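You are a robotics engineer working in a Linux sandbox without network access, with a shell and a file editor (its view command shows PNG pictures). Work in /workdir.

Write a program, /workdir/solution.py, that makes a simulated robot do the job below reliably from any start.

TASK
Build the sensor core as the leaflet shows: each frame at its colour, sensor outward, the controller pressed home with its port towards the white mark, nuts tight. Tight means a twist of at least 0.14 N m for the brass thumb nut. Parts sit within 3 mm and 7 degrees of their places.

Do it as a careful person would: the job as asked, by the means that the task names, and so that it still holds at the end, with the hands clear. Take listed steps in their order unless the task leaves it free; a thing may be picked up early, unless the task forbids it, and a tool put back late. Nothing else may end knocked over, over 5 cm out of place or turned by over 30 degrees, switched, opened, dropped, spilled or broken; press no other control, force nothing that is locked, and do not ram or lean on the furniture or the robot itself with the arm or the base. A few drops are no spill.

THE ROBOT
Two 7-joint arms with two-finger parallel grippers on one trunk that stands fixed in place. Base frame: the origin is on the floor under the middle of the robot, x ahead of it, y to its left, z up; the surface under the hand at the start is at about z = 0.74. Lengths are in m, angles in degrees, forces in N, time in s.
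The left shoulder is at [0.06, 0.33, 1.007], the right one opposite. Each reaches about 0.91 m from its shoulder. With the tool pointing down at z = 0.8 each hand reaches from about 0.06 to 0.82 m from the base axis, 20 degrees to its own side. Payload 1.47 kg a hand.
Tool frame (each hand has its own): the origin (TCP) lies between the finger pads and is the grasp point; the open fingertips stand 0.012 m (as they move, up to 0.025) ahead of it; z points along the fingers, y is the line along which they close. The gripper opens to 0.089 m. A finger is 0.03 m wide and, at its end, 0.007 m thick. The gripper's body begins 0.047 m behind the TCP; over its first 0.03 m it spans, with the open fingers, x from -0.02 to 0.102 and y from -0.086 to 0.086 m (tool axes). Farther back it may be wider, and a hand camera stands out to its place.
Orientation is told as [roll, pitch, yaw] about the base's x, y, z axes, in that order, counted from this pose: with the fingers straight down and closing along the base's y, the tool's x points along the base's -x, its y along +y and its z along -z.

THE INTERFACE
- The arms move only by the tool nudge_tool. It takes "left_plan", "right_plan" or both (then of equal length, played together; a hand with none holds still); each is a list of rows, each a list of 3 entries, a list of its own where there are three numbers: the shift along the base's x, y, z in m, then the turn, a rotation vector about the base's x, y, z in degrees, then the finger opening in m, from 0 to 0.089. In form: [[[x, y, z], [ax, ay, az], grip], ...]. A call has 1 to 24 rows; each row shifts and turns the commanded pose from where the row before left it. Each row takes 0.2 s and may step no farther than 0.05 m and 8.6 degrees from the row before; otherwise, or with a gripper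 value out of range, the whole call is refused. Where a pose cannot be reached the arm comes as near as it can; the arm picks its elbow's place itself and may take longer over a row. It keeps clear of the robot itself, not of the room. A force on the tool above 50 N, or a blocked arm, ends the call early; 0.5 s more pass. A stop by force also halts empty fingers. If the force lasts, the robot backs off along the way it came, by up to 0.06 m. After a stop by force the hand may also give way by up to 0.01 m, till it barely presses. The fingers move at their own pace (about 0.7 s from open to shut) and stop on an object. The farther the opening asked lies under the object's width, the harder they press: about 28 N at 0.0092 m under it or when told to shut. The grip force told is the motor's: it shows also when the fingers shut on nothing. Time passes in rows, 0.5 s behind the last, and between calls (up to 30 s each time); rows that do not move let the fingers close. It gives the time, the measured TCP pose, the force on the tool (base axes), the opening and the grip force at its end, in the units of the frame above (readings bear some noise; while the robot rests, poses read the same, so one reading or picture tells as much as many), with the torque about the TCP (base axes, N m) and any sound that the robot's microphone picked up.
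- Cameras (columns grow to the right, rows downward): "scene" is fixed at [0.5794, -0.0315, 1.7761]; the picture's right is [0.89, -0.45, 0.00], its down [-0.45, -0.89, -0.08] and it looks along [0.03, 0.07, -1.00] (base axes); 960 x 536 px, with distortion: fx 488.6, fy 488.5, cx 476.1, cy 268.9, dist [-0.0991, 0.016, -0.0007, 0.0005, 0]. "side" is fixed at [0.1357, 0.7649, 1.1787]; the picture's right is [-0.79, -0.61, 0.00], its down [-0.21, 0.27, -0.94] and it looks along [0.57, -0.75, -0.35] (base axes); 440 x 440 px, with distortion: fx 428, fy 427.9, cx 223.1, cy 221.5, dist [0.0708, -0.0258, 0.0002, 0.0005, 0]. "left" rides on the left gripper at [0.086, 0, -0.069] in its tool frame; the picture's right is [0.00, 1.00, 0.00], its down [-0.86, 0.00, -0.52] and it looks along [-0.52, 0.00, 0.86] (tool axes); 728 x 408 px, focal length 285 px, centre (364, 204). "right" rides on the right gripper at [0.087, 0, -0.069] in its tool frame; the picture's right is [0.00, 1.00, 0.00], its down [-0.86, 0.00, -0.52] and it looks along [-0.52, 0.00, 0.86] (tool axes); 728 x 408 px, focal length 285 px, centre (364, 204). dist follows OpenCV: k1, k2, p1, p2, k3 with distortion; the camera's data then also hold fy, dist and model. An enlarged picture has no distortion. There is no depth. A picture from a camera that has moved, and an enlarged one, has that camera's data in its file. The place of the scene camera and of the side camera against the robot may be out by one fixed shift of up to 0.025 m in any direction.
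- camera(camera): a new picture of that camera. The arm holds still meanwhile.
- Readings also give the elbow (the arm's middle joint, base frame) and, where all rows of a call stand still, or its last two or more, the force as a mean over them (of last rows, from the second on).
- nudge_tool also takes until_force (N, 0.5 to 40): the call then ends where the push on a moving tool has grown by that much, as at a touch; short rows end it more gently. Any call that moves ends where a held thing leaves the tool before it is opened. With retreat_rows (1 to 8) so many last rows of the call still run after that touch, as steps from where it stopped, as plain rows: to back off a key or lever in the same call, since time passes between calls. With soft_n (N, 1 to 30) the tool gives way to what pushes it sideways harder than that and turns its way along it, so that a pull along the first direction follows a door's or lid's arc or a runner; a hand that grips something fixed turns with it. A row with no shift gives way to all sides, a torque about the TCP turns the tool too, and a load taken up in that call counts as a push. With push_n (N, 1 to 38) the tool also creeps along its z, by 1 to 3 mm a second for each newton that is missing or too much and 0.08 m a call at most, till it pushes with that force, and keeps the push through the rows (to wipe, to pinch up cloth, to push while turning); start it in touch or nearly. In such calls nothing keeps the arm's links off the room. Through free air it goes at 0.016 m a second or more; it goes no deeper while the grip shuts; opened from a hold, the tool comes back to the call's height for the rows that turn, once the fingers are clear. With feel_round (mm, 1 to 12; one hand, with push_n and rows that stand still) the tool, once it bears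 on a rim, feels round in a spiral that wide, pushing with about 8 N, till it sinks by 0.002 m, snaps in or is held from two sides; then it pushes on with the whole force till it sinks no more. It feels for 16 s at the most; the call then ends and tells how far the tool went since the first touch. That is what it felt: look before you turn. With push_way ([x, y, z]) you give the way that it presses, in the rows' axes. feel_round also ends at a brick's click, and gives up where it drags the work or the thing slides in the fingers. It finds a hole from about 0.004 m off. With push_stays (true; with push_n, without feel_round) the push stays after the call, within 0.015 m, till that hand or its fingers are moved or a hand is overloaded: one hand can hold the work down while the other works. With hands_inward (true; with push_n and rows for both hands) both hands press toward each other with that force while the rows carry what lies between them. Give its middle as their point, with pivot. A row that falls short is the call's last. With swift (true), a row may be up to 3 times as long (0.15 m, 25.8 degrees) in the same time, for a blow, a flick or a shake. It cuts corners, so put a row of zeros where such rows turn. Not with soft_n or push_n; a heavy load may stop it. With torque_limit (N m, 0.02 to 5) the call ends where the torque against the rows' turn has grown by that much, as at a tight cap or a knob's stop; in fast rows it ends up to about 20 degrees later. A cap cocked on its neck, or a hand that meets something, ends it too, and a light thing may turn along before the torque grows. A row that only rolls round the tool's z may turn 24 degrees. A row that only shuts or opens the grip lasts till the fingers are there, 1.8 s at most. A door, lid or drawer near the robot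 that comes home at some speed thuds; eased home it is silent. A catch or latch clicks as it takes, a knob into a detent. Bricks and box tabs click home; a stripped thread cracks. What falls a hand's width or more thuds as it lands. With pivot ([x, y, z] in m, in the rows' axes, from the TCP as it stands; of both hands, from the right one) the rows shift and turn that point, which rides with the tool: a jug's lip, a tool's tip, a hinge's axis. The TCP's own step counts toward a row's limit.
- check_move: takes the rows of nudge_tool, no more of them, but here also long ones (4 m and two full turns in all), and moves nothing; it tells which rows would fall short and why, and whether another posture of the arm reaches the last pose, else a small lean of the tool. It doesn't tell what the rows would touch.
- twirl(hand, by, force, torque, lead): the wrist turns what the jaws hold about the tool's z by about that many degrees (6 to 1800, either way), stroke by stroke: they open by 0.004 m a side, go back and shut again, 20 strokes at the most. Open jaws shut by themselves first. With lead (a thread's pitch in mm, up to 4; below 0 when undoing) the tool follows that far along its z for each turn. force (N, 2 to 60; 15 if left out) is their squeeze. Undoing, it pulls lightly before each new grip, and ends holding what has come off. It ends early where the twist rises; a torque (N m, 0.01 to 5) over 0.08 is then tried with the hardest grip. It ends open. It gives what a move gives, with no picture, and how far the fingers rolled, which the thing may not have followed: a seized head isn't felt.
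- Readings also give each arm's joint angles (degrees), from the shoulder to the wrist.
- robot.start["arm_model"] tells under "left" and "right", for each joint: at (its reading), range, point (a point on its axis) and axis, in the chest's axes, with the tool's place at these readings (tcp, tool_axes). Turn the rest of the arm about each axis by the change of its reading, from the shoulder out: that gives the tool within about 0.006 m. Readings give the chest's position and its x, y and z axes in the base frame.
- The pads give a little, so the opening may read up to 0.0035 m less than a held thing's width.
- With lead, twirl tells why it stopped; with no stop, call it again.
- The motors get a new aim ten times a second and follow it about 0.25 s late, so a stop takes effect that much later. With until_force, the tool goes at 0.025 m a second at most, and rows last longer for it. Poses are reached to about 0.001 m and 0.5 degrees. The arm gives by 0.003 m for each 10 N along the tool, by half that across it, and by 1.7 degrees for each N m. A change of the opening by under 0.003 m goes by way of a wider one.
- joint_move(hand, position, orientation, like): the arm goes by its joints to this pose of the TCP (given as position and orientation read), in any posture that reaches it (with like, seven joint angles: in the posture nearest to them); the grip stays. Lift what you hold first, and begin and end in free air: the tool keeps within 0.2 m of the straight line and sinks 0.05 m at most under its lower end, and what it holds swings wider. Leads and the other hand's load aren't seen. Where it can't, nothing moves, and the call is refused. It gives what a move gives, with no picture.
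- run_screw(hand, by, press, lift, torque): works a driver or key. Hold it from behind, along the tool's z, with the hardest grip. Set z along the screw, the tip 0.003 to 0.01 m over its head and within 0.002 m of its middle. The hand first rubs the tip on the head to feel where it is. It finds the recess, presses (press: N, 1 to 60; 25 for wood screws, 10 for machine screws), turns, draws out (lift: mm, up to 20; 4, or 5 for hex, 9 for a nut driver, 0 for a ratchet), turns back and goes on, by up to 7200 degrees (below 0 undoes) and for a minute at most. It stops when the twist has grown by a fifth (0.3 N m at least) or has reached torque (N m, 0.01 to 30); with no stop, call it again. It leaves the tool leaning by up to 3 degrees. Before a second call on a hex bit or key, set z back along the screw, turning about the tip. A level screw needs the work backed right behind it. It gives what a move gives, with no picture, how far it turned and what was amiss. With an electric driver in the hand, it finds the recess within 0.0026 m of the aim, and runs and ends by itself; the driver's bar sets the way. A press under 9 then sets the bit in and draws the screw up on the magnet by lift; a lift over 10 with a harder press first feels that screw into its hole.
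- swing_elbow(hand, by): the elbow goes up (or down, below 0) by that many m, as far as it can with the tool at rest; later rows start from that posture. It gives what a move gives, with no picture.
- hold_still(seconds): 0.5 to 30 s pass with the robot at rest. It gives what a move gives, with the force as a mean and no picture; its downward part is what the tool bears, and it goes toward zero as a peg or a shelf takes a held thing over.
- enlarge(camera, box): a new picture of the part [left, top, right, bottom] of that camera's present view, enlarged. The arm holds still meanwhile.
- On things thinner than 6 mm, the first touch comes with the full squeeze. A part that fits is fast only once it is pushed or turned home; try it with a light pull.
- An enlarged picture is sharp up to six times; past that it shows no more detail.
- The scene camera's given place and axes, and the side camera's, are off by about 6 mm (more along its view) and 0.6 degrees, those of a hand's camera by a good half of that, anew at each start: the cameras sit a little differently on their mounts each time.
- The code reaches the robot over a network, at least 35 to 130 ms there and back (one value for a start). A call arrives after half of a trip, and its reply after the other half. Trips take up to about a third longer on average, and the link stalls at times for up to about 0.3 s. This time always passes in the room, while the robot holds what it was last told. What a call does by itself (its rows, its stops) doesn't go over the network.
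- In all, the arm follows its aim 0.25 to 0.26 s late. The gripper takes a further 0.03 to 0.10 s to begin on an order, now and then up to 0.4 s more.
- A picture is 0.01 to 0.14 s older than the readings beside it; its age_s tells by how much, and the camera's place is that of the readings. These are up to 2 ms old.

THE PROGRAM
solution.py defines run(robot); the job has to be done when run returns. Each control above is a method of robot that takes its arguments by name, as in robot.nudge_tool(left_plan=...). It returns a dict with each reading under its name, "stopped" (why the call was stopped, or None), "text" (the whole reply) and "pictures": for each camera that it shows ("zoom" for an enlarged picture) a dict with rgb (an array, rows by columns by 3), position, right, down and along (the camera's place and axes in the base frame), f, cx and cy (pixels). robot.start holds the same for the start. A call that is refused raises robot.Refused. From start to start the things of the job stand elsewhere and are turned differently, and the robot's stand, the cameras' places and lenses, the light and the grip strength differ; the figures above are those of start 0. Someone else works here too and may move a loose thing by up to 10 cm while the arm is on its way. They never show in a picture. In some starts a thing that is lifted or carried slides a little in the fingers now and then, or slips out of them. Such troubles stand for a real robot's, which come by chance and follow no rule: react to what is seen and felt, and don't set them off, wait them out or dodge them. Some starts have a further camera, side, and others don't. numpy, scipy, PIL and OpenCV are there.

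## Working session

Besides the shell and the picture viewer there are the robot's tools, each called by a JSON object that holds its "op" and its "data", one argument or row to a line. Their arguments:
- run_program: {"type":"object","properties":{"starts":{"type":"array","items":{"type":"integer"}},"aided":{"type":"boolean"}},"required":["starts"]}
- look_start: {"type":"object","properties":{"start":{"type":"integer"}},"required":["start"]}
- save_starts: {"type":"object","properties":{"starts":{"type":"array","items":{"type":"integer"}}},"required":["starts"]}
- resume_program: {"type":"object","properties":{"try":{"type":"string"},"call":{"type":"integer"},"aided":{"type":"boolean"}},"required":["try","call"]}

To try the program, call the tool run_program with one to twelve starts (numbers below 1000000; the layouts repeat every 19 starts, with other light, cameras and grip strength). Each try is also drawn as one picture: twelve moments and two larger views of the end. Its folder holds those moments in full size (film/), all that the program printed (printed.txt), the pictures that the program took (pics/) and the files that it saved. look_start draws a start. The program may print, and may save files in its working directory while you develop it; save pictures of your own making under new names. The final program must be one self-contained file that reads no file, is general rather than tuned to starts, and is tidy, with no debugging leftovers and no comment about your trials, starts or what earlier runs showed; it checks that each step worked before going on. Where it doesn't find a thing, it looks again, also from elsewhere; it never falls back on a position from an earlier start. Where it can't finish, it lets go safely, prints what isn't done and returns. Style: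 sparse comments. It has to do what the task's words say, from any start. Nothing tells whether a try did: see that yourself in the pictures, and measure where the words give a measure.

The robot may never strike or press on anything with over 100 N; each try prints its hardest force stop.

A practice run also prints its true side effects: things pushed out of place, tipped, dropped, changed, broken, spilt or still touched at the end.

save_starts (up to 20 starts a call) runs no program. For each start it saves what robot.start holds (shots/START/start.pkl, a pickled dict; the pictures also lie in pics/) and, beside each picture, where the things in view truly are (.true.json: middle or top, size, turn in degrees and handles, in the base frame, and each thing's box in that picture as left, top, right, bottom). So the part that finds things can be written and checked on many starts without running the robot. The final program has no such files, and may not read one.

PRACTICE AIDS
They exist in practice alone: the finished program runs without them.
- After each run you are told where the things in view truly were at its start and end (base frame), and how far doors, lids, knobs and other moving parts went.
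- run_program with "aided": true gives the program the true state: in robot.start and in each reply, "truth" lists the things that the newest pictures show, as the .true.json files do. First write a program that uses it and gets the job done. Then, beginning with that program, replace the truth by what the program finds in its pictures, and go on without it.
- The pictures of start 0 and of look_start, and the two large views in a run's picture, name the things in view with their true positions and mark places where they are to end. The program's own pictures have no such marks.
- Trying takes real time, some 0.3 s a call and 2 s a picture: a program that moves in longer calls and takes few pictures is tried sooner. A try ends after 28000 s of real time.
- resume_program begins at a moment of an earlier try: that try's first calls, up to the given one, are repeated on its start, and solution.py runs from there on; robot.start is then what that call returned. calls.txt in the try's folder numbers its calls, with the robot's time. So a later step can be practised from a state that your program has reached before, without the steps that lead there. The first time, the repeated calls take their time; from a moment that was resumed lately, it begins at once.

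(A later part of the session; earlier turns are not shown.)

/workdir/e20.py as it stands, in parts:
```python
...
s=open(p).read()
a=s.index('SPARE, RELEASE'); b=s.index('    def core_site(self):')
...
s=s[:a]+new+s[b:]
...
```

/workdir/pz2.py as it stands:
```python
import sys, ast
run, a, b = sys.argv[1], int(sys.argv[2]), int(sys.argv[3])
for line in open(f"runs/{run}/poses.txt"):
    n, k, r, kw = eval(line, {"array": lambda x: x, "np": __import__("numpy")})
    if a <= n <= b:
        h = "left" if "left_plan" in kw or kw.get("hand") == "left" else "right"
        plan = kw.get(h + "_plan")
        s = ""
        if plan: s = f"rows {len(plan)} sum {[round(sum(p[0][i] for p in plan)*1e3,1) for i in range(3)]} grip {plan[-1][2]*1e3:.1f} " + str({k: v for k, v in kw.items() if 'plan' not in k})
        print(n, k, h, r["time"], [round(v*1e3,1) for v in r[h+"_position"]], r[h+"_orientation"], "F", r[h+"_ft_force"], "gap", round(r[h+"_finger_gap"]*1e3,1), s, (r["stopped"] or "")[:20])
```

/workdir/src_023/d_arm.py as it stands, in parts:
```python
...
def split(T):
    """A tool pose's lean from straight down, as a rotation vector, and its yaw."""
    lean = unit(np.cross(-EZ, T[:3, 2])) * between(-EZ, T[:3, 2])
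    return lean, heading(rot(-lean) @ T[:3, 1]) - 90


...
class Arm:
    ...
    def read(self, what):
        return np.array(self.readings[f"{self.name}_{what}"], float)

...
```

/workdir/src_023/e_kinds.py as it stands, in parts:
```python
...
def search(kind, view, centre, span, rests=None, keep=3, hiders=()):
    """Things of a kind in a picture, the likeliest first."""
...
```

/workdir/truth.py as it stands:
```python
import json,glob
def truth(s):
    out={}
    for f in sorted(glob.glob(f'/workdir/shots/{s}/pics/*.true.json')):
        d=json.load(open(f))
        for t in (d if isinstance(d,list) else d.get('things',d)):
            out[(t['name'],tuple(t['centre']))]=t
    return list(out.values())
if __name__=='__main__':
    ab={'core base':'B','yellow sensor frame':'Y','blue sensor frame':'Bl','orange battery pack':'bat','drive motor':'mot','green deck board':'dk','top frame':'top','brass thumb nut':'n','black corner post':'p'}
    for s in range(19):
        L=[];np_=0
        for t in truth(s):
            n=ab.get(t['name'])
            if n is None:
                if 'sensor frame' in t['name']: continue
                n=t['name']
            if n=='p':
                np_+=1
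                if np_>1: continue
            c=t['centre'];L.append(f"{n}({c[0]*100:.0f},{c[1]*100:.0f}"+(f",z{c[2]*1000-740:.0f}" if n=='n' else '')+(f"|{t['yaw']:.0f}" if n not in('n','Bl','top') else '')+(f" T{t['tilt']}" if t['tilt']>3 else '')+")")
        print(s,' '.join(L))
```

```bash
cd /workdir && python3 pz2.py 024_start35 655 700 | cut -c1-150 | sed -n '1,8p;11,60p'; grep -A3 "EXP top" runs/024_start35/log.txt | grep confirm
```

```text
656 nudge_tool right 1059.7 [590.5, -337.0, 782.7] [0.0, -0.1, -88.0] F [0.6, 0.4, -0.3] gap 36.1 rows 13 sum [0.0, -0.2, -124.2] grip 36.0 {'until_fo
657 nudge_tool right 1061.3 [591.8, -336.2, 770.6] [0.0, -0.1, -88.0] F [0.1, -1.6, -0.5] gap 36.1 rows 5 sum [0.6, 0.6, -12.0] grip 36.0 {'until_forc
658 nudge_tool right 1062.0 [590.8, -335.7, 769.7] [0.0, -0.1, -88.0] F [-0.3, 0.0, 0.1] gap 36.1 rows 1 sum [-0.5, -0.2, -0.7] grip 36.0 {} 
659 nudge_tool right 1062.8 [590.9, -335.8, 769.8] [0.0, -0.1, -88.0] F [0.0, 0.2, -0.9] gap 36.1 rows 1 sum [0.3, -0.6, -0.0] grip 36.0 {} 
660 nudge_tool right 1063.8 [590.4, -336.8, 769.6] [0.0, -0.1, -88.0] F [0.6, 0.4, 0.2] gap 21.8 rows 1 sum [0.0, 0.0, 0.0] grip 0.0 {} 
661 nudge_tool right 1065.5 [592.0, -336.6, 795.2] [0.0, -0.1, -88.0] F [-0.6, -0.8, -0.5] gap 21.8 rows 6 sum [0.0, 0.0, 25.0] grip 0.0 {'until_force
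662 nudge_tool right 1067.3 [591.4, -337.4, 911.8] [0.0, -0.1, -88.0] F [-0.3, -0.1, -0.9] gap 21.8 rows 6 sum [0.0, 0.0, 116.5] grip 0.0 {} 
663 joint_move right 1069.8 [493.2, -151.0, 911.6] [-0.1, 0.2, -154.0] F [1.3, 0.2, -0.6] gap 21.8  
667 joint_move left 1077.8 [474.5, 73.1, 1040.3] [-0.1, -35.1, -85.1] F [-0.5, 0.4, 0.2] gap 88.8  
668 hold_still right 1078.9 [493.9, -151.7, 891.8] [-0.1, 0.1, -154.0] F [-0.5, 0.6, -0.1] gap 21.8  
670 nudge_tool right 1081.2 [496.1, -150.3, 879.2] [-0.1, 0.1, -154.0] F [0.3, 0.4, -1.5] gap 21.8 rows 4 sum [1.5, 1.4, -11.8] grip 0.0 {'until_force
671 nudge_tool right 1081.9 [495.1, -150.5, 878.4] [-0.1, 0.1, -154.0] F [0.1, -1.2, -0.9] gap 21.8 rows 1 sum [-0.5, -0.0, -1.2] grip 0.0 {} 
672 nudge_tool right 1082.7 [494.9, -150.4, 877.2] [-0.1, 0.1, -154.0] F [0.4, 0.3, -0.8] gap 21.8 rows 1 sum [0.2, -0.0, -1.2] grip 0.0 {} 
673 nudge_tool right 1083.5 [495.3, -150.7, 875.5] [-0.1, 0.1, -154.0] F [-0.5, 0.4, -0.7] gap 21.8 rows 1 sum [0.4, 0.0, -1.2] grip 0.0 {} 
674 nudge_tool right 1084.2 [495.3, -150.5, 874.5] [-0.1, 0.1, -154.0] F [0.1, 0.6, 0.7] gap 21.8 rows 1 sum [0.0, 0.3, -1.2] grip 0.0 {} 
675 nudge_tool right 1085.0 [495.4, -150.2, 874.4] [-0.1, 0.0, -154.0] F [-2.1, -2.0, 2.2] gap 21.8 rows 1 sum [0.0, 0.1, -1.0] grip 0.0 {} 
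676 nudge_tool right 1085.7 [495.3, -150.2, 874.4] [0.0, -0.1, -154.0] F [-0.8, -0.7, 2.9] gap 21.8 rows 1 sum [-0.2, -0.3, -1.0] grip 0.0 {} 
677 nudge_tool right 1086.7 [495.2, -150.3, 873.1] [0.0, -0.1, -154.0] F [-0.2, 0.7, -0.1] gap 32.5 rows 1 sum [0.0, 0.0, 0.0] grip 32.0 {} 
678 nudge_tool right 1088.0 [495.6, -150.7, 872.4] [0.0, 0.0, -82.3] F [-0.1, 0.6, 0.2] gap 32.5 rows 4 sum [0.0, 0.0, 0.0] grip 32.0 {} 
679 nudge_tool right 1088.8 [495.8, -149.6, 874.1] [0.1, 0.0, -82.6] F [-0.7, 0.4, -0.3] gap 32.5 rows 1 sum [-0.2, 0.4, 1.6] grip 32.0 {} 
680 nudge_tool right 1089.7 [494.6, -150.4, 873.7] [-0.1, -0.1, -82.6] F [-2.3, -0.7, -0.1] gap 21.5 rows 1 sum [0.0, 0.0, 0.0] grip 0.0 {} 
681 nudge_tool right 1092.3 [494.8, -151.4, 873.5] [0.4, -0.1, 127.3] F [-0.3, -4.3, -0.6] gap 21.5 rows 10 sum [0.0, 0.0, 0.0] grip 0.0 {'torque_limi
682 nudge_tool right 1094.1 [494.6, -151.6, 873.2] [0.3, 0.0, 127.0] F [-0.9, -1.4, -0.3] gap 31.7 rows 1 sum [0.0, 0.0, 0.0] grip 32.0 {} 
683 nudge_tool right 1096.0 [495.2, -150.0, 874.2] [0.1, -0.1, -81.9] F [0.1, -0.6, -0.2] gap 31.7 rows 7 sum [0.0, 0.0, 0.0] grip 32.0 {} 
684 nudge_tool right 1096.8 [495.4, -149.9, 874.3] [0.1, -0.1, -82.7] F [-0.5, 1.1, -0.2] gap 31.7 rows 1 sum [-0.1, -0.4, -0.2] grip 32.0 {} 
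685 nudge_tool right 1097.8 [494.7, -150.1, 873.9] [0.0, -0.1, -82.7] F [-3.3, -0.8, 0.6] gap 21.6 rows 1 sum [0.0, 0.0, 0.0] grip 0.0 {} 
686 nudge_tool right 1100.3 [495.3, -152.2, 873.5] [0.2, 0.2, 127.1] F [0.8, -4.1, 0.1] gap 21.6 rows 10 sum [0.0, 0.0, 0.0] grip 0.0 {'torque_limit':
687 nudge_tool right 1101.7 [495.4, -152.2, 873.6] [0.2, 0.2, 127.0] F [-0.2, 0.2, 0.1] gap 31.6 rows 1 sum [0.0, 0.0, 0.0] grip 32.0 {} 
688 nudge_tool right 1103.7 [495.7, -150.1, 873.8] [-0.2, -0.2, -82.0] F [0.8, -0.4, 0.5] gap 31.6 rows 7 sum [0.0, 0.0, 0.0] grip 32.0 {} 
689 nudge_tool right 1104.4 [494.5, -150.4, 873.4] [-0.2, -0.2, -82.8] F [1.3, -0.6, 0.1] gap 31.6 rows 1 sum [-0.5, -0.5, -0.2] grip 32.0 {} 
690 nudge_tool right 1105.4 [494.6, -150.4, 873.5] [-0.3, -0.2, -82.8] F [-0.4, -0.7, 0.5] gap 21.7 rows 1 sum [0.0, 0.0, 0.0] grip 0.0 {} 
691 nudge_tool right 1107.9 [494.8, -152.2, 873.2] [0.0, -0.2, 127.1] F [2.2, -2.5, 0.4] gap 21.7 rows 10 sum [0.0, 0.0, 0.0] grip 0.0 {'torque_limit'
692 nudge_tool right 1108.9 [494.2, -150.9, 873.2] [0.0, -0.2, 127.1] F [0.3, -0.3, 0.4] gap 31.8 rows 1 sum [0.0, 0.0, 0.0] grip 32.0 {} 
693 nudge_tool right 1110.9 [494.9, -151.0, 873.5] [-0.2, -0.1, -82.2] F [0.1, -0.5, -0.1] gap 31.8 rows 7 sum [0.0, 0.0, 0.0] grip 32.0 {} 
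694 nudge_tool right 1111.9 [494.6, -151.3, 874.1] [-0.2, -0.1, -82.3] F [-1.8, -0.6, -0.1] gap 21.1 rows 1 sum [0.0, 0.0, 0.0] grip 0.0 {} 
695 nudge_tool right 1114.4 [494.9, -151.7, 873.8] [0.1, 0.0, 127.3] F [-0.2, -2.1, -0.2] gap 21.1 rows 10 sum [0.0, 0.0, 0.0] grip 0.0 {'torque_limit
696 nudge_tool right 1115.4 [494.1, -150.6, 873.6] [0.1, 0.0, 127.8] F [-0.5, 0.6, -0.3] gap 31.7 rows 1 sum [0.0, 0.0, 0.0] grip 32.0 {} 
697 nudge_tool right 1117.4 [495.4, -150.5, 874.5] [-0.3, -0.1, -82.3] F [0.4, 0.7, 0.4] gap 31.7 rows 7 sum [0.0, 0.0, 0.0] grip 32.0 {} 
698 nudge_tool right 1118.1 [494.2, -151.3, 871.8] [-0.4, -0.1, -82.6] F [0.6, -0.1, -0.5] gap 31.7 rows 1 sum [-0.4, -0.5, -1.4] grip 32.0 {} 
699 nudge_tool right 1118.9 [494.5, -150.3, 872.7] [0.0, -0.3, -82.6] F [0.3, -0.1, -0.2] gap 31.7 rows 1 sum [0.5, 0.1, 0.7] grip 32.0 {} 
700 nudge_tool right 1119.6 [494.2, -151.1, 872.5] [0.0, -0.3, -82.6] F [-0.4, -0.5, -0.5] gap 31.7 rows 1 sum [0.3, -0.7, 0.0] grip 32.0 {} 
689 #508 confirm 0.72 (504.2,-16.5,834.9|42.3 t0.2)
689 #508   snap k041_confirm
1029 #637 confirm 0.75 (432.2,-80.0,835.1|40.9 t0.8)
1029 #637   snap k047_confirm
1319 #823 confirm 0.74 (487.1,-154.6,834.9|38.6 t1.0)
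1319 #823   snap k053_confirm
1639 #933 confirm 0.75 (561.6,-96.8,835.1|38.1 t0.2)
1639 #933   snap k059_confirm
```

```bash
cd /workdir && python3 - <<'E'
import glob,re
for d in sorted(glob.glob('runs/01[6-9]_start*')+glob.glob('runs/02[0134]_start*')):
    try: L=open(d+'/log.txt').read().split('\n')
    except: continue
    out=[]
    for i,l in enumerate(L):
        m=re.search(r'TROUBLE the (.*) slipped',l)
        if m and 'DROPPED' not in L[i-1]:
            j=i
            while j>0 and ' gripped ' not in L[j]: j-=1
            loc=[x for x in L[i+1:i+40] if ' located ' in x and m[1] in x][:3]
            best=''
            for x in loc:
                mm=re.search(r'located <[a-z ]*\((\S+),(\S+),(\S+)\|\S+?( t\S+)?\) s(\S+)> (\S+)',x)
                if mm and float(mm[6])>.58: best=f'z{float(mm[3]):.0f}{mm[4] or ""}'; break
            out.append(f"{m[1]}@{int(l.split()[0])-int(L[j].split()[0])}s {best or '??'}")
    n=sum(' lifted ' in l for l in L)
    print(d[5:],n,'|','; '.join(out))
E
```

```text
017_start3 22 | 
017_start8 0 | 
017_start9 26 | Traceback (most recent call last):
  File "<stdin>", line 15, in <module>
ValueError: could not convert string to float: 'from'
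```

```bash
cd /workdir && cat > slips.py <<'E'
import glob,re,sys
for d in sorted(sum((glob.glob(f'runs/{r}_start*') for r in sys.argv[1:]),[])):
    try: L=open(d+'/log.txt').read().split('\n')
    except: continue
    out=[]
    for i,l in enumerate(L):
        m=re.search(r'TROUBLE the (.*) slipped',l)
        if m and 'DROPPED' not in L[i-1]:
            j=i
            while j>0 and ' gripped ' not in L[j]: j-=1
            loc=[x for x in L[i+1:i+40] if ' located ' in x and m[1] in x][:3]
            best=''
            for x in loc:
                mm=re.search(r'located <[a-z ]*\((\S+),(\S+),(\S+)\|\S+?( t\S+)?\) s(\S+)>',x)
                if mm and float(mm[5])>.55: best=f'z{float(mm[3]):.0f}{mm[4] or ""}'; break
            out.append(f"{m[1]}@{int(l.split()[0])-int(L[j].split()[0])}s {best or '??'}")
    n=sum(' lifted ' in l for l in L)
    print(d[5:],n,'|','; '.join(out))
E
python3 slips.py 018 019 020 021 023 024
```

```text
018_start0 27 | post@6s z748 t0.6; nut@9s z741 t0.7
018_start1 20 | post@5s z742 t0.3
018_start12 19 | nut@5s ??
018_start14 19 | 
018_start15 19 | 
018_start16 22 | 
018_start2 33 | 
018_start4 18 | 
018_start6 19 | 
018_start7 19 | 
018_start8 29 | nut@5s z741 t1.9
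018_start9 28 | nut@4s z749 t2.1
019_start0 21 | post@6s z740 t0.1
019_start1 13 | blue frame@3s z795 t55.0
019_start10 12 | 
019_start11 10 | 
019_start13 20 | green frame@4s z745 t179.6; green frame@9s ??
019_start2 9 | 
019_start3 8 | post@7s z749 t89.7
019_start4 19 | 
019_start5 1 | 
019_start6 22 | 
019_start7 4 | post@6s z748 t89.6
019_start8 8 | 
020_start0 2 | 
020_start1 3 | base@3s ??
020_start10 2 | 
020_start3 5 | 
020_start4 1 | 
020_start5 5 | motor@12s ??
020_start6 5 | 
020_start8 5 | 
021_start20 24 | motor@7s z758 t90.2; deck@5s z740 t0.7; nut@4s z740 t1.9
021_start21 23 | battery@4s z756 t179.2; motor@4s z740 t0.9; controller@12s ??
021_start22 17 | 
021_start24 13 | yellow frame@2s z781 t91.2
021_start28 21 | nut@10s z753 t179.1
021_start29 18 | 
021_start30 4 | controller@6s ??
021_start31 23 | controller@8s z753 t173.0; controller@9s z752 t173.8; controller@6s z740 t0.9
021_start32 19 | red frame@1s z786 t91.3
021_start35 16 | motor@4s z740 t0.4; motor@7s z740 t0.4
021_start36 19 | battery@1s z740 t2.5
021_start37 18 | 
023_start0 8 | blue frame@2s z786 t92.0; blue frame@3s z786 t91.9
023_start13 9 | 
023_start16 7 | 
023_start21 7 | 
023_start29 9 | 
023_start3 14 | controller@12s z753 t173.0
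023_start30 0 | 
023_start31 7 | post@6s z740 t0.3
023_start35 0 | 
023_start4 8 | 
023_start5 2 | 
023_start7 10 | 
024_start12 11 | 
024_start16 9 | 
024_start21 17 | nut@7s z752 t91.8; nut@4s z754 t176.6
024_start35 9 | 
```

```bash
cd /workdir && grep -v "  snap\| feel \| slide " runs/023_start5/log.txt | awk '/DROPPED/{p=1} p' | cut -c1-200 | head -40; ls runs/023_start5 | head -40 | tr '\n' ' '
```

```text
172 #104 DROPPED [core [-30 20]] 0
172 #104 TROUBLE the battery slipped out of the fingers
177 #114 trace [391.0 207.0 750.0] 0.644
193 #120 located <battery (387.8,203.2,761.3|129.4 t89.2) s0.65> 0.73 from [<battery (390.4,206.0,753.7|137.9 t90.0) s0.61> <battery (390.4,206.0,753.7|-42.1 t90.0) s0.60> <battery (395.8,212.0,756.3|
193 #120   off [-27.6 82.3 5.6] 89.2 94.4
193 #120 grasp left 237 38.3 w62.4 (397.0,216.5,776.2|39.4 t163.3)
206 #124 before pick 0.444 [-0.38 -0.59 0.00]
210 #125 stop left stopped in row 10 (left hand): the force on the tool changed by as much as was asked; the commanded pose now lies on the row's line, as far along as the tool got [1.00 -0.20 -0.70]
210 #125 TROUBLE the fingers met something beside the battery
224 #135 located <battery (385.1,206.0,761.4|131.2 t89.0) s0.65> 0.8 from [<battery (385.1,206.0,761.3|130.3 t89.2) s0.73>] was <battery (387.5,202.6,761.3|129.3 t89.2) s0.65>
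224 #135   off [-30.4 85.3 5.6] 89 96.2
224 #135 grasp left 265 36.3 w62.4 (388.5,214.1,776.2|43.8 t162.2)
236 #139 before pick 0.467 [0.46 0.09 -0.00]
244 #142 stop left stopped in row 7 (left hand): the force on the tool changed by as much as was asked; the commanded pose now lies on the row's line, as far along as the tool got [-4.5 1.3 5.4]
244 #142 TROUBLE the fingers met something beside the battery
259 #152 located <battery (385.0,206.0,761.6|131.1 t88.9) s0.65> 0.8 from [<battery (385.1,206.0,761.4|131.3 t89.0) s0.73>] was <battery (385.6,206.1,761.4|131.2 t89.0) s0.65>
259 #152   off [-30.6 85.3 5.9] 88.9 96.2
259 #152 grasp left 290 36.6 w62.4 (388.3,214.1,776.4|43.7 t162.0)
271 #156 before pick 0.475 [-0.33 -0.12 0.00]
279 #159 stop left stopped in row 8 (left hand): the force on the tool changed by as much as was asked; the commanded pose now lies on the row's line, as far along as the tool got [-1.1 0.90 -0.30]
279 #159 TROUBLE the fingers met something beside the battery
295 #169 located <battery (385.3,206.7,761.3|-48.6 t89.1) s0.64> 0.8 from [<battery (385.2,206.6,761.6|131.3 t88.9) s0.73>] was <battery (384.7,205.8,761.6|131.1 t88.9) s0.65>
295 #169   off [-30.2 86.0 5.6] 89.1 -83.5
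295 #169 grasp left 265 36.1 w62.4 (388.7,214.7,776.1|44.0 t162.4)
308 #173 before pick 0.418 [0.10 -0.12 -0.00]
314 #175 stop left stopped in row 7 (left hand): the force on the tool changed by as much as was asked; the commanded pose now lies on the row's line, as far along as the tool got [-0.30 1.3 0.60]
314 #175 TROUBLE the fingers met something beside the battery
331 #185 located <battery (385.6,206.5,761.1|-48.7 t89.0) s0.64> 0.79 from [<battery (385.6,206.4,761.3|-48.4 t89.1) s0.73>] was <battery (385.4,206.6,761.3|-48.7 t89.1) s0.64>
331 #185   off [-29.9 85.8 5.4] 89 -83.6
331 #185 grasp left 291 36.5 w62.4 (388.9,214.6,775.9|43.9 t162.1)
344 #189 before pick 0.479 [-0.04 0.17 -0.00]
352 #192 stop left stopped in row 7 (left hand): the force on the tool changed by as much as was asked; the commanded pose now lies on the row's line, as far along as the tool got [-0.40 -0.30 -0.60]
352 #192 TROUBLE the fingers met something beside the battery
367 #202 located <battery (385.4,206.7,761.8|-48.5 t89.0) s0.64> 0.79 from [<battery (385.7,206.9,761.1|-48.6 t89.0) s0.73>] was <battery (385.6,206.7,761.1|-48.7 t89.0) s0.64>
367 #202   off [-30.2 86.0 6.1] 89 -83.5
367 #202 grasp left 316 36.4 w62.4 (388.6,214.8,776.6|44.1 t162.2)
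380 #206 before pick 0.405 [0.29 0.35 -0.00]
388 #209 stop left stopped in row 8 (left hand): the force on the tool changed by as much as was asked; the commanded pose now lies on the row's line, as far along as the tool got [-0.70 1.2 0.40]
388 #209 TROUBLE the fingers met something beside the battery
403 #219 located <battery (385.8,207.1,762.2|-48.2 t89.1) s0.64> 0.79 from [<battery (385.9,207.4,761.8|-48.3 t89.0) s0.73>] was <battery (385.7,207.0,761.8|-48.5 t89.0) s0.64>
calls.txt film film.png k001_overview.pkl k002_survey.jpg k002_survey.pkl k003_calib.jpg k003_calib.pkl k004_frames.jpg k004_frames.pkl k005_pick.jpg k005_pick.pkl k006_calib.jpg k006_calib.pkl k007_overview.pkl k008_wide.jpg k008_wide.pkl k009_close.jpg k009_close.pkl k010_pick.jpg k010_pick.pkl k011_overview.pkl k012_wide.jpg k012_wide.pkl k013_close.jpg k013_close.pkl k014_pick.jpg k014_pick.pkl k015_wide.jpg k015_wide.pkl k016_close.jpg k016_close.pkl k017_pick.jpg k017_pick.pkl k018_wide.jpg k018_wide.pkl k019_close.jpg k019_close.pkl k020_pick.jpg k020_pick.pkl 
```

```bash
cd /workdir && grep -v "  snap\| feel \| slide " runs/023_start3/log.txt | awk '/DROPPED/{p=1} p' | cut -c1-170 | grep -v "at grasp\|posture\|trace\|  off" | head -90
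```

```text
367 #238 DROPPED [core [-8 -3]] 0.0004
367 #238 TROUBLE the controller slipped out of the fingers
388 #254 located <controller (425.5,-25.9,753.1|-61.1 t174.0) s0.91> 0.84 from [<controller (426.1,-27.1,752.7|-59.5 t180.0) s0.80> <controller (426.1,-27.1,752.7|-59.5 t
388 #254 grasp right 669 18 w29.1 (426.2,-26.5,767.1|-61.2 t178.7)
397 #258 before pick 0.824 [0.36 -0.06 -0.00]
406 #262 gripped 29.6 [-0.10 -0.10 0.20]
408 #263 lifted 29.6 [-0.50 -0.60 -0.40]
424 #267 stop right stopped in row 12 (right hand): the force on the tool changed by as much as was asked; the commanded pose now lies on the row's line, as far along as 
424 #267 laid [-0.00 0.00 0.00] [-0.28 0.02 -0.18] [0.20 0.00 0.50]
434 #276 located <controller (421.8,-22.1,752.8|-49.6 t173.0) s0.87> 0.77 from [<controller (420.0,-20.4,753.1|129.8 t179.0) s0.71>] was <controller (420.6,-20.8,753.1|13
434 #276 grasp right 687 40 w29.1 (421.4,-21.0,769.0|-49.5 t178.8)
441 #280 before pick 0.844 [-0.05 -0.01 0.00]
453 #288 gripped 29.2 [0.60 -0.10 0.20]
455 #289 lifted 29.2 [0.50 0.80 0.50]
471 #293 stop right stopped in row 12 (right hand): the force on the tool changed by as much as was asked; the commanded pose now lies on the row's line, as far along as 
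471 #293 laid [-0.00 -0.00 0.00] [-0.06 0.08 0.24] [-0.20 0.00 0.70]
481 #302 located <controller (419.8,-18.9,752.7|-49.3 t174.0) s0.91> 0.84 from [<controller (420.2,-19.7,752.9|131.7 t178.3) s0.80>] was <controller (420.3,-19.7,752.9|13
481 #302 grasp right 685 40 w29.1 (420.6,-19.4,769.0|130.6 t178.9)
487 #306 before pick 0.86 [-0.15 0.19 0.00]
496 #311 gripped 29.2 [0.30 -0.30 0.40]
498 #312 lifted 29.2 [0.50 0.20 0.10]
511 #316 stop right stopped in row 12 (right hand): the force on the tool changed by as much as was asked; the commanded pose now lies on the row's line, as far along as 
511 #316 laid [-0.00 -0.00 -0.00] [0.09 0.21 -0.16] [-0.40 -0.50 -0.10]
521 #325 located <controller (419.3,-18.4,752.8|-49.8 t174.3) s0.90> 0.83 from [<controller (419.5,-18.9,753.0|-49.1 t178.9) s0.79>] was <controller (420.1,-19.5,753.0|-4
521 #325 grasp right 694 18 w29.1 (420.0,-18.9,766.9|-49.9 t179.1)
528 #329 before pick 0.819 [0.01 0.11 0.00]
537 #333 gripped 29.2 [-0.30 0.50 0.70]
539 #334 lifted 29.2 [1.1 -0.40 -0.30]
546 #337 SOUND heard: thud [stopped text time chest position chest axes heard stopped in row 6 (right hand) pictures]
546 #337 SOUND stopped in row 6 (right hand): the held thing left the tool; the commanded pose is now the measured one [stopped text time chest position chest axes heard 
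549 #337 stop right stopped in row 6 (right hand): the held thing left the tool; the commanded pose is now the measured one [-0.50 -0.90 -0.50]
549 #337 short [1.2 -0.46 -64.6] [-0.15 -0.13 0.23] [42.6 10.4 0.20 125.4 -7.0 44.5 -82.8] 90.1 0.4 stopped in row 6 (right hand): the held thing left the tool; the comma
549 #337 TROUBLE the controller slipped out of the fingers
568 #355 located <controller (423.3,-24.3,753.1|-50.9 t173.0) s0.90> 0.82 from [<controller (421.8,-22.4,752.7|-51.7 t180.0) s0.74> <controller (421.8,-22.4,752.7|-51.7 t
568 #355 grasp right 670 18 w29.1 (422.8,-23.3,767.2|129.2 t179.3)
575 #359 before pick 0.85 [-0.05 0.11 0.00]
586 #365 gripped 29.2 [-0.60 -0.10 -0.90]
587 #366 lifted 29.2 [0.50 0.50 -0.10]
601 #371 stop right stopped in row 3 (right hand): the force on the tool changed by as much as was asked; the commanded pose now lies on the row's line, as far along as t
601 #371 laid [-0.00 -0.00 0.00] [-0.08 -0.07 0.03] [0.80 0.30 2.0]
610 #380 located <controller (420.7,-20.4,752.7|-49.7 t173.1) s0.87> 0.77 from [<controller (420.6,-20.7,753.0|-49.1 t172.8) s0.84>] was <controller (420.5,-20.3,753.0|-4
610 #380 grasp left 711 60 w29.1 (420.7,-19.8,769.5|-49.4 t169.9)
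622 #385 before pick 0.883 [-0.01 -0.13 0.00]
630 #389 gripped 29.3 [-0.50 0.50 0.00]
632 #390 lifted 29.3 [-0.10 0.10 0.90]
648 #394 stop left stopped in row 12 (left hand): the force on the tool changed by as much as was asked; the commanded pose now lies on the row's line, as far along as th
648 #394 laid [-0.00 0.00 0.00] [0.07 0.07 -0.22] [-0.50 0.20 -0.30]
661 #405 located <controller (420.2,-20.9,752.9|-134.0 t174.1) s0.89> 0.81 from [<controller (420.8,-20.2,753.0|-135.1 t178.2) s0.82>] was <controller (420.8,-20.1,753.0|
661 #405 grasp right 687 45 w29.1 (419.4,-22.0,769.1|46.0 t175.0)
668 #409 before pick 0.869 [-0.09 -0.03 0.00]
677 #413 gripped 27.8 [0.30 -0.70 0.30]
679 #414 lifted 27.8 [0.10 -0.30 0.20]
693 #418 stop right stopped in row 12 (right hand): the force on the tool changed by as much as was asked; the commanded pose now lies on the row's line, as far along as 
693 #418 laid [-0.00 -0.00 -0.00] [-0.14 0.01 0.23] [0.00 -0.30 0.20]
703 #427 located <controller (421.2,-20.2,753.0|-49.4 t172.9) s0.87> 0.76 from [<controller (419.3,-18.3,753.5|-49.8 t179.0) s0.70>] was <controller (420.7,-19.3,753.5|-4
703 #427 grasp right 695 18 w29.1 (420.7,-19.2,767.0|-49.3 t179.0)
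711 #431 before pick 0.868 [0.08 0.12 0.00]
720 #435 gripped 29.1 [0.10 0.00 0.40]
722 #436 lifted 29.1 [0.20 1.00 -0.90]
738 #440 stop right stopped in row 12 (right hand): the force on the tool changed by as much as was asked; the commanded pose now lies on the row's line, as far along as 
738 #440 laid [-0.00 0.00 0.00] [0.15 0.13 0.13] [-0.40 -0.30 0.30]
748 #449 located <controller (419.8,-19.2,752.6|-49.4 t173.9) s0.91> 0.85 from [<controller (419.9,-19.9,753.4|131.3 t177.9) s0.84>] was <controller (420.5,-20.2,753.4|13
748 #449 grasp right 710 40 w29.1 (420.7,-19.7,768.9|130.5 t178.7)
754 #453 before pick 0.86 [0.04 -0.21 0.00]
763 #457 gripped 0 [0.20 0.70 0.80]
763 #457 TROUBLE the fingers did not close on the controller
784 #468 located <controller (463.6,-67.4,753.1|-48.8 t178.6) s0.86> 0.75 from [<controller (463.7,-67.7,752.7|-48.6 t180.0) s0.81> <controller (463.7,-67.7,752.7|-48.6 t
784 #468 grasp right 683 18 w29.1 (463.5,-67.5,767.1|-48.8 t180.0)
795 #472 before pick 0.785 [-0.11 -0.04 0.00]
803 #475 gripped 29.1 [-0.60 0.00 0.50]
805 #476 lifted 29.1 [0.00 -0.60 -1.00]
821 #480 stop right stopped in row 12 (right hand): the force on the tool changed by as much as was asked; the commanded pose now lies on the row's line, as far along as 
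821 #480 laid [-0.00 -0.00 -0.00] [0.02 0.28 0.13] [-0.10 0.70 0.60]
832 #489 located <controller (421.3,-20.7,752.4|-49.5 t173.2) s0.88> 0.79 from [<controller (419.2,-18.6,753.2|129.8 t179.8) s0.69>] was <controller (420.8,-19.8,753.2|13
832 #489 grasp right 711 40 w29.1 (420.9,-19.7,768.6|130.7 t179.0)
838 #493 before pick 0.791 [-0.06 0.11 0.00]
848 #498 gripped 29.2 [-0.20 -1.00 0.00]
849 #499 lifted 29.2 [0.60 -0.20 0.10]
862 #503 stop right stopped in row 12 (right hand): the force on the tool changed by as much as was asked; the commanded pose now lies on the row's line, as far along as 
862 #503 laid [-0.00 0.00 0.00] [-0.01 -0.14 0.14] [0.60 -0.30 -0.40]
```

```bash
cd /workdir && cat fake.py mc.py dev.py; python3 - <<'E'
import cv2, numpy as np
ims=[cv2.imread(f) for f in ('runs/023_start5/k016_close.jpg','runs/023_start5/k017_pick.jpg')]
ims=[cv2.resize(i,None,fx=300/i.shape[0],fy=300/i.shape[0],interpolation=cv2.INTER_AREA) for i in ims]
cv2.imwrite('v/a.png',np.hstack(ims))
E
```

```text
import sys,dev
from dev import *
from dev import _f
G=dev.__dict__
LOG=[]
G['note']=lambda *w: LOG.append(' '.join(map(_f,w)))
G['keep']=lambda *a,**k: None
K={k.name:k for k in [BASE,BATTERY,MOTOR,DECK,CONTROLLER,POSTS,TOP,NUT,STAND,RACK,*FRAMES.values()]}
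class Fake:
    class Refused(Exception): pass
    def __init__(s,n):
        s.start=pickle.load(open(f'shots/{n}/start.pkl','rb'));s.t=0;s.calls=0;s.minroom=1;s.j7=0;s.sag=0;s.swings=0;s.near=9
    def put(s,a,T,q):
        r=a.readings;r[a.name+'_position']=T[:3,3];r[a.name+'_orientation']=Rotation.from_matrix(T[:3,:3]@DOWN).as_euler('xyz',degrees=True);r[a.name+'_joint angles']=q
        r[a.name+'_ft_force']=[0,0,0]
    def check(s,a,q):
        if a.side<0 and s.swings>6: s.minroom=min(s.minroom,a.elbow_room(q))
        s.j7=max(s.j7,abs(q[6]))
    def joint_move(s,hand,position,orientation,like):
        a=s.b.arms[hand=='right'];q0=a.read('joint angles');q=np.array(like);s.calls+=1;s.swings+=1
        T=pose(Rotation.from_euler('xyz',orientation,degrees=True).as_matrix()@DOWN,position)
        s.t+=.8+max(np.abs(q-q0).max()/50,norm(T[:3,3]-a.T[:3,3])/.25)
        o=s.b.other(a)
        for x in np.linspace(q0,q,12):
            s.check(a,x);P=a.linkage.forward(x)[0];s.sag=max(s.sag,s.b.above_all(a,P)[2,3]-P[2,3])
            s.near=min(s.near,np.linalg.norm(footprint(P)[:,None]-footprint(o.T),axis=-1).min())
        s.put(a,T,q);return dict(stopped=None)
    def nudge_tool(s,left_plan=None,right_plan=None,until_force=None):
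        a=s.b.arms[left_plan is None];T=a.aim;q=a.read('joint angles');s.calls+=1;s.t+=.6
        for sh,tu,g in left_plan or right_plan:
            T=pose(rot(tu)@T[:3,:3],T[:3,3]+sh);s.t+=max(.2,norm(sh)/.025 if until_force else 0)
            for _ in range(3):
                P,pts,ax=a.linkage.forward(q);e=np.r_[T[:3,3]-P[:3,3],np.radians(rotvec(T[:3,:3]@P[:3,:3].T))]
                J=np.c_[np.cross(ax,P[:3,3]-pts),ax].T;q=q+np.degrees(J.T@np.linalg.solve(J@J.T+1e-5*np.eye(6),e))
            s.check(a,q)
        a.readings[a.name+'_finger_gap']=g if g>0 else s.width
        s.put(a,T,q);return dict(stopped=None)
    def twirl(s,**k): s.t+=160;return dict(stopped='torque asked for')
Arm.view=lambda s,p=None,*h:(setattr(s.robot,'t',s.robot.t+.7),View(s.lens,np.eye(4)))[1]
G['fit']=lambda shape,T,*a,**k:(.9,T)
G['refined']=lambda kind,T,*a,**k:Thing(kind,T,.8)
G['search']=lambda *a,**k:[]
G['sweep']=lambda shape,poses,*a,**k:[(1,poses[len(poses)//2])]
G['tint']=lambda *a,**k:.8
G['agreement']=lambda *a,**k:.8
G['calibrate']=lambda shape,T,v:(np.eye(4),T)
G['judged']=lambda kind,T,*a,**k:Thing(kind,T,.8)
G['resolved']=lambda g,*a:(1,g)
G['oriented']=lambda t,*a:t
G['faced']=lambda k,T,*a:T
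G['judged']=lambda kind,T,*a,**k:Thing(kind,T,.8,edges=.8)
class B(Builder):
    def survey(s):
        for a in s.arms: s.park(a)
        s.things=[Thing(K[n],T,.8,True) for n,T in s.world];s.core=s.loose(BASE)[0];s.core.seated=True
    def sort_frames(s):
        m=np.mean([t.middle for t in s.things if t.kind in FRAMES.values()],0)
        for w in ((45,60),(110,90,300)): s.look(s.nearest(m),m,w,.34,36)
    def pick(s,thing,grasp):
        s.robot.width=grasp.pinch.width*MM;super().pick(thing,grasp)
        T=grasp.arm.T;s.picks.append(f"{thing.kind.name[:3]}:{grasp.arm.name[0]}"+(f"{grasp.cost:.0f}" if grasp.cost else ''))
    def lower(s,arm,goal):
        t=arm.load;super().lower(arm,goal);s.picks[-1]+='*'
        rest=min(t.kind.stable,key=lambda r:t.kind.tipped(t.T,r));up=t.T[:3,:3]@rest[2,:3];s.picks[-1]+=f"({lean_of(goal):.0f},{t.kind.tipped(t.T,rest):.0f})"
        if t.kind is NUT and abs(rest[2,2])<.1: up=unit(EZ-t.T[:3,2]*t.T[2,2])
        t.T=turned(t.T,unit(np.cross(up,EZ))*between(up,EZ),t.middle);t.T=lifted(t.T,TABLE-t.corners[:,2].min())
    def insert(s,arm,step,seat):
        arm.move(s.home(step,seat)@inv(arm.held),step=.005);s.robot.t+=12
        if step.kind is NUT: return s.tighten(arm,step,[(1800,15)])
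        s.release(arm)
    def press(s,arm,home): s.robot.t+=20
def simulate(n,world=None,steps=None):
    r=Fake(n);b=B(r);r.b=b;b.world=world or W[n];b.picks=[];LOG.clear();t0=time.time()
    try:
        b.prepare()
        for st in steps or STEPS:
            if st.kind is NUT and not b.loose(NUT): break
            b.persist(b.attempt,st,tries=5)
        b.finish()
    except Lost as e: print('LOST',e,st.kind.name if 'st' in dir() else '')
    print(n,f"t={r.t:.0f} calls={r.calls} swings={r.swings} room={r.minroom*1e3:.0f} j7={r.j7:.0f} sag={r.sag*1e3:.0f} near={r.near:.2f} cpu={time.time()-t0:.0f}",' '.join(b.picks),flush=True)
    return b
W=pickle.load(open('worlds.pkl','rb'))
for n in (1,6,8,9,14,15): W[n]=W[n][:-1]
if __name__=='__main__':
    for n in map(int,sys.argv[1:]): simulate(n)
"""python3 mc.py KIND N: random drops through the planner"""
import fake, copy, io, contextlib, multiprocessing as mp
from fake import *
from fake import _f
IDX=dict(battery=0,motor=1,deck=2,controller=3,post=5,blue=8,red=10,top=12,nut=14)
def job(a):
    name,seed=a;rng=np.random.default_rng(seed);n=seed%19
    r=Fake(n);b=B(r);r.b=b;b.world=W[n];b.picks=[];LOG.clear()
    b.survey();b.align_scene(b.core.T)
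    site=b.core_site()
    if site is not None: b.core.T=site
    i=IDX[name];step=STEPS[i]
    for st in STEPS[:i]:
        t=b.loose(st.kind)[0];t.T=b.core.T@st.seat;t.seated=True
    th=b.loose(step.kind)[0];m=th.middle;kind=th.kind
    rests={POSTS:[kind.rests[-1]],NUT:[kind.rests[0],kind.rests[2%len(kind.rests)],kind.rests[-1]]}.get(kind) or ([kind.rests[1],kind.rests[-1]] if 'frame' in kind.name and kind is not TOP else kind.rests[kind is DECK:])
    k=rng.integers(len(rests));rest=rests[k]
    while True:
        p=m+(b.core.middle-m)*rng.uniform(0,.9)+rng.normal(0,.04,3);th.T=pose(rz(rng.uniform(0,360)),(p[0],p[1],TABLE))@rest
        if b.clearance(apply(th.T,kind.shape.skin),th)>0 and not b.on_core(th) and min(kind.shape.gap(apply(inv(th.T)@o.T,o.kind.shape.skin)) for o in b.things if o is not th)>0: break
    th.score=.99;T0=th.T;t0=time.time();out=io.StringIO()
    try:
        with contextlib.redirect_stdout(out): b.persist(b.attempt,step,tries=5)
        res='ok'
    except Lost as e: res='LOST'
    tr=set(out.getvalue().splitlines())
    return f"{res} {name} {seed} rest{k} {_f(T0)} cpu{time.time()-t0:.0f} room{r.minroom*1e3:.0f} j7 {r.j7:.0f} sag{r.sag*1e3:.0f} "+' '.join(b.picks)+(f" {[t[14:] for t in tr]}" if tr else '')
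if __name__=='__main__':
    seeds=range(int(sys.argv[2])) if ',' not in sys.argv[2] else [int(s) for s in sys.argv[2].split(',') if s]
    with mp.Pool(2) as p:
        for r in p.imap(job,[(k,s) for k in sys.argv[1].split(',') for s in seeds]): print(r,flush=True)
import glob,pickle,inspect,time
for f in sorted(glob.glob('/workdir/src/[a-y]_*.py')): exec(compile(open(f).read(),f,'exec'))
exec(open('/workdir/dbg.py').read())
def note(*w): print(*map(_f,w))
def snap(*a): pass
np.set_printoptions(suppress=True,linewidth=170,precision=3)
def given(pic,off=0):
    u,_,vt=np.linalg.svd(np.array([pic['right'],pic['down'],pic['along']]).T)
    return pose(u@vt,np.array(pic['position'])-off)
def draw(view,items,crop=True,scale=1,hiders=(),size=None):
    im=(255*(view.rgb[...,::-1]/255.)**.7).astype(np.uint8);us=[]
    for sh,T in items:
        _,u,n,_=view.outline(sh,T,hiders);us.append(u)
    U=np.vstack(us) if us else np.zeros((0,2))
    x0=y0=0
    if crop and len(U):
        x0,y0=np.maximum(U.min(0)-25,0).astype(int);x1,y1=(U.max(0)+25).astype(int);im=im[y0:y1,x0:x1]
    if size: scale=min(size[0]/im.shape[1],size[1]/im.shape[0])
    im=cv2.resize(im,None,fx=scale,fy=scale,interpolation=cv2.INTER_CUBIC)
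    for p in U: cv2.circle(im,tuple((((p-[x0,y0])*scale-.5)*16).astype(int)),16,(255,0,255),-1,cv2.LINE_AA,4)
    return im
def tile(ims,out,cols):
    h=max(i.shape[0] for i in ims);w=max(i.shape[1] for i in ims)
    M=np.zeros((((len(ims)+cols-1)//cols)*h,cols*w,3),np.uint8)
    for k,i in enumerate(ims): M[(k//cols)*h:(k//cols)*h+i.shape[0],(k%cols)*w:(k%cols)*w+i.shape[1]]=i
    cv2.imwrite(out,M)
def show(T): return f"{np.round(T[:3,3]*1e3,2)} yaw {heading(T[:3,0]):.2f} z {np.round(T[:3,2],3)}"
def dims(builder,sets,free,reaches=(1.2,.8,.5,.4,.3),**fixed):
    """sets: list of [T,views,play]; fits named dimensions"""
    par={k:v.default for k,v in inspect.signature(builder).parameters.items()};par.update(fixed);p0=dict(par)
    for reach in np.array(reaches)*MM:
        sh=builder(**par);D=[(builder(**{**par,k:par[k]+1e-4}).table[:,:3]-sh.table[:,:3])/1e-4 for k in free]
        rows=[];ns=len(sets)
        for i,(T,views,play) in enumerate(sets):
            for v in views:
                P,N,o,w=v.match(sh,T,reach);loc=apply(inv(T),P)
                ix=((loc[:,None]-sh.table[None,:,:3])**2).sum(-1).argmin(1)
                J=np.zeros((len(P),6*ns));J[:,6*i:6*i+6]=twist_rows(P,N,T[:3,3],np.eye(3))
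                rows.append(np.c_[J,np.array([((d[ix]@T[:3,:3].T)*N).sum(1) for d in D]).T,o,w])
        rows=np.vstack(rows)
        st=np.r_[np.concatenate([1/(np.array(s[2],float)*[MM,MM,MM,1,1,1])**2 for s in sets]),np.ones(len(free))*.25]
        x=robust_solve(rows[:,:-2],rows[:,-2],rows[:,-1],reach,st,np.r_[np.zeros(6*ns),[par[k]-p0[k] for k in free]])
        for i,s in enumerate(sets): s[0]=twisted(s[0],x[6*i:6*i+6],s[0][:3,3],np.eye(3))
        for k,d in zip(free,x[6*ns:]): par[k]+=d
    print(builder.__name__,{k:round(float(par[k]),2) for k in free})
    return builder(**par),par
def V(d): return View(d,d['camera'].copy())
def multi(pairs,views,reaches=(5,3,2,1.2,.8,.5)):
    """mount calibration from several level things"""
    n=len(pairs);st=1/np.array([0.02,0.02,0.002,0.5,0.5,10]*n+[.005]*3+[.6]*3)**2
    g=[v.camera for v in views];x=np.zeros(6*n+6);now=[T for _,T in pairs]
    for reach in np.array(reaches)*MM:
        rows=[]
        for i,(sh,T) in enumerate(pairs):
            for v in views:
                P,N,o,w=v.match(sh,now[i],reach,[(pairs[j][0],now[j]) for j in range(n) if j!=i])
                J=np.zeros((len(P),6*n));J[:,6*i:6*i+6]=twist_rows(P,N,T[:3,3],np.eye(3))
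                rows.append(np.c_[J,-twist_rows(P,N,v.eye,v.camera[:3,:3]),o,w])
        rows=np.vstack(rows);x=x+robust_solve(rows[:,:-2],rows[:,-2],rows[:,-1],reach,st,x)
        now=[twisted(T,x[6*i:6*i+6],T[:3,3],np.eye(3)) for i,(_,T) in enumerate(pairs)];m=pose(rot(x[-3:]),x[-6:-3])
        for v,c in zip(views,g): v.camera=c@m
    return m,now
from truth import truth
def scene_view(s):
    p=pickle.load(open(f'/workdir/shots/{s}/start.pkl','rb'))['pictures']['scene']
    K=np.array([[p['f'],0,p['cx']-.5],[0,p.get('fy',p['f']),p['cy']-.5],[0,0,1]])
    K2=np.array([[2*p['f'],0,2*p['cx']-.5],[0,2*p['f'],2*p['cy']-.5],[0,0,1]]);h,w=p['rgb'].shape[:2]
    m=cv2.initUndistortRectifyMap(K,np.array(p.get('dist',[0]*5),float),None,K2,(2*w,2*h),cv2.CV_32FC1)
    return View(dict(rgb=cv2.remap(p['rgb'],*m,cv2.INTER_CUBIC),f=2*p['f'],cx=2*p['cx'],cy=2*p['cy']),given(p))
def true_pose(t):
    c=np.array(t['centre'])*1e3;n=t['name']
    if 'sensor' in n: return n.split()[0],at(*c,t['yaw'])@pose(rot(EX*90))
    k={'core base':'base','black corner post':'post','orange battery pack':'battery','drive motor':'motor','green deck board':'deck','top frame':'top','brass thumb nut':'nut'}[n]
    return k,at(c[0],c[1],t['foot_top_z'][0]*1e3,t['yaw'])
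def load(path):
    """views, things, world of a snap"""
    d=pickle.load(open(path,'rb'));views=[]
    for v in d['views']:
        hid=[]
        for solids,T in v['hiders']:
            s=Shape();s.solids=solids;hid.append((s,T))
        views.append(View(dict(rgb=cv2.imdecode(v['jpg'],1),f=v['f'],cx=v['cx'],cy=v['cy']),v['camera'],hid))
    K={k.name:k for k in [BASE,BATTERY,MOTOR,DECK,CONTROLLER,POSTS,TOP,NUT,STAND,RACK,*FRAMES.values()]}
    return views,[Thing(K[n],T) for n,T in d['things']],[Thing(K[n],T,0.6,m,s) for n,T,s,m in d['world']]
import json
def pic(path):
    d=json.load(open(path.replace('.png','.json')));d['rgb']=cv2.imread(path)[...,::-1].copy()
    return View(d,given(d))
def anchor(view,shape,T,hiders=()):
    """corrects a view's camera so that the shape is at T"""
    _,P,_,_=None,None,None,None
    mid=apply(T,shape.middle)
    f=sweep(shape,[turned(T,EZ*a,mid) for a in(-2,0,2)],[view],grid(.03,.0015),.0015,hiders,keep=3)
    s,P=max((fit(shape,P,[view],(9,9,9,2,2,2),hiders=hiders,reaches=(2.5,1.6,1,.6,.4,.3)) for _,P in f),key=lambda f:f[0])
    view.camera=T@inv(P)@view.camera
    return s
def ortho(view,T,x0,x1,y0,y1,z,ppm=12):
    x,y=np.meshgrid(np.arange(x0,x1,1/ppm),np.arange(y1,y0,-1/ppm))
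    u=view.project(apply(T,np.stack([x,y,np.full_like(x,z)],-1)*MM))
    im=cv2.remap(view.rgb,(u-.5).astype(np.float32),None,cv2.INTER_CUBIC)
    im=(255*(im[...,::-1]/255.)**.55).astype(np.uint8)
    for a in range(int(np.ceil(x0/5))*5,int(x1),5):
        c=int((a-x0)*ppm);cv2.line(im,(c,0),(c,8),(0,255,255));cv2.putText(im,str(a),(c-8,20),0,.35,(0,255,255))
    for a in range(int(np.ceil(y0/5))*5,int(y1),5):
        c=int((y1-a)*ppm);cv2.line(im,(0,c),(8,c),(0,255,255));cv2.putText(im,str(a),(10,c+4),0,.35,(0,255,255))
    return im
```

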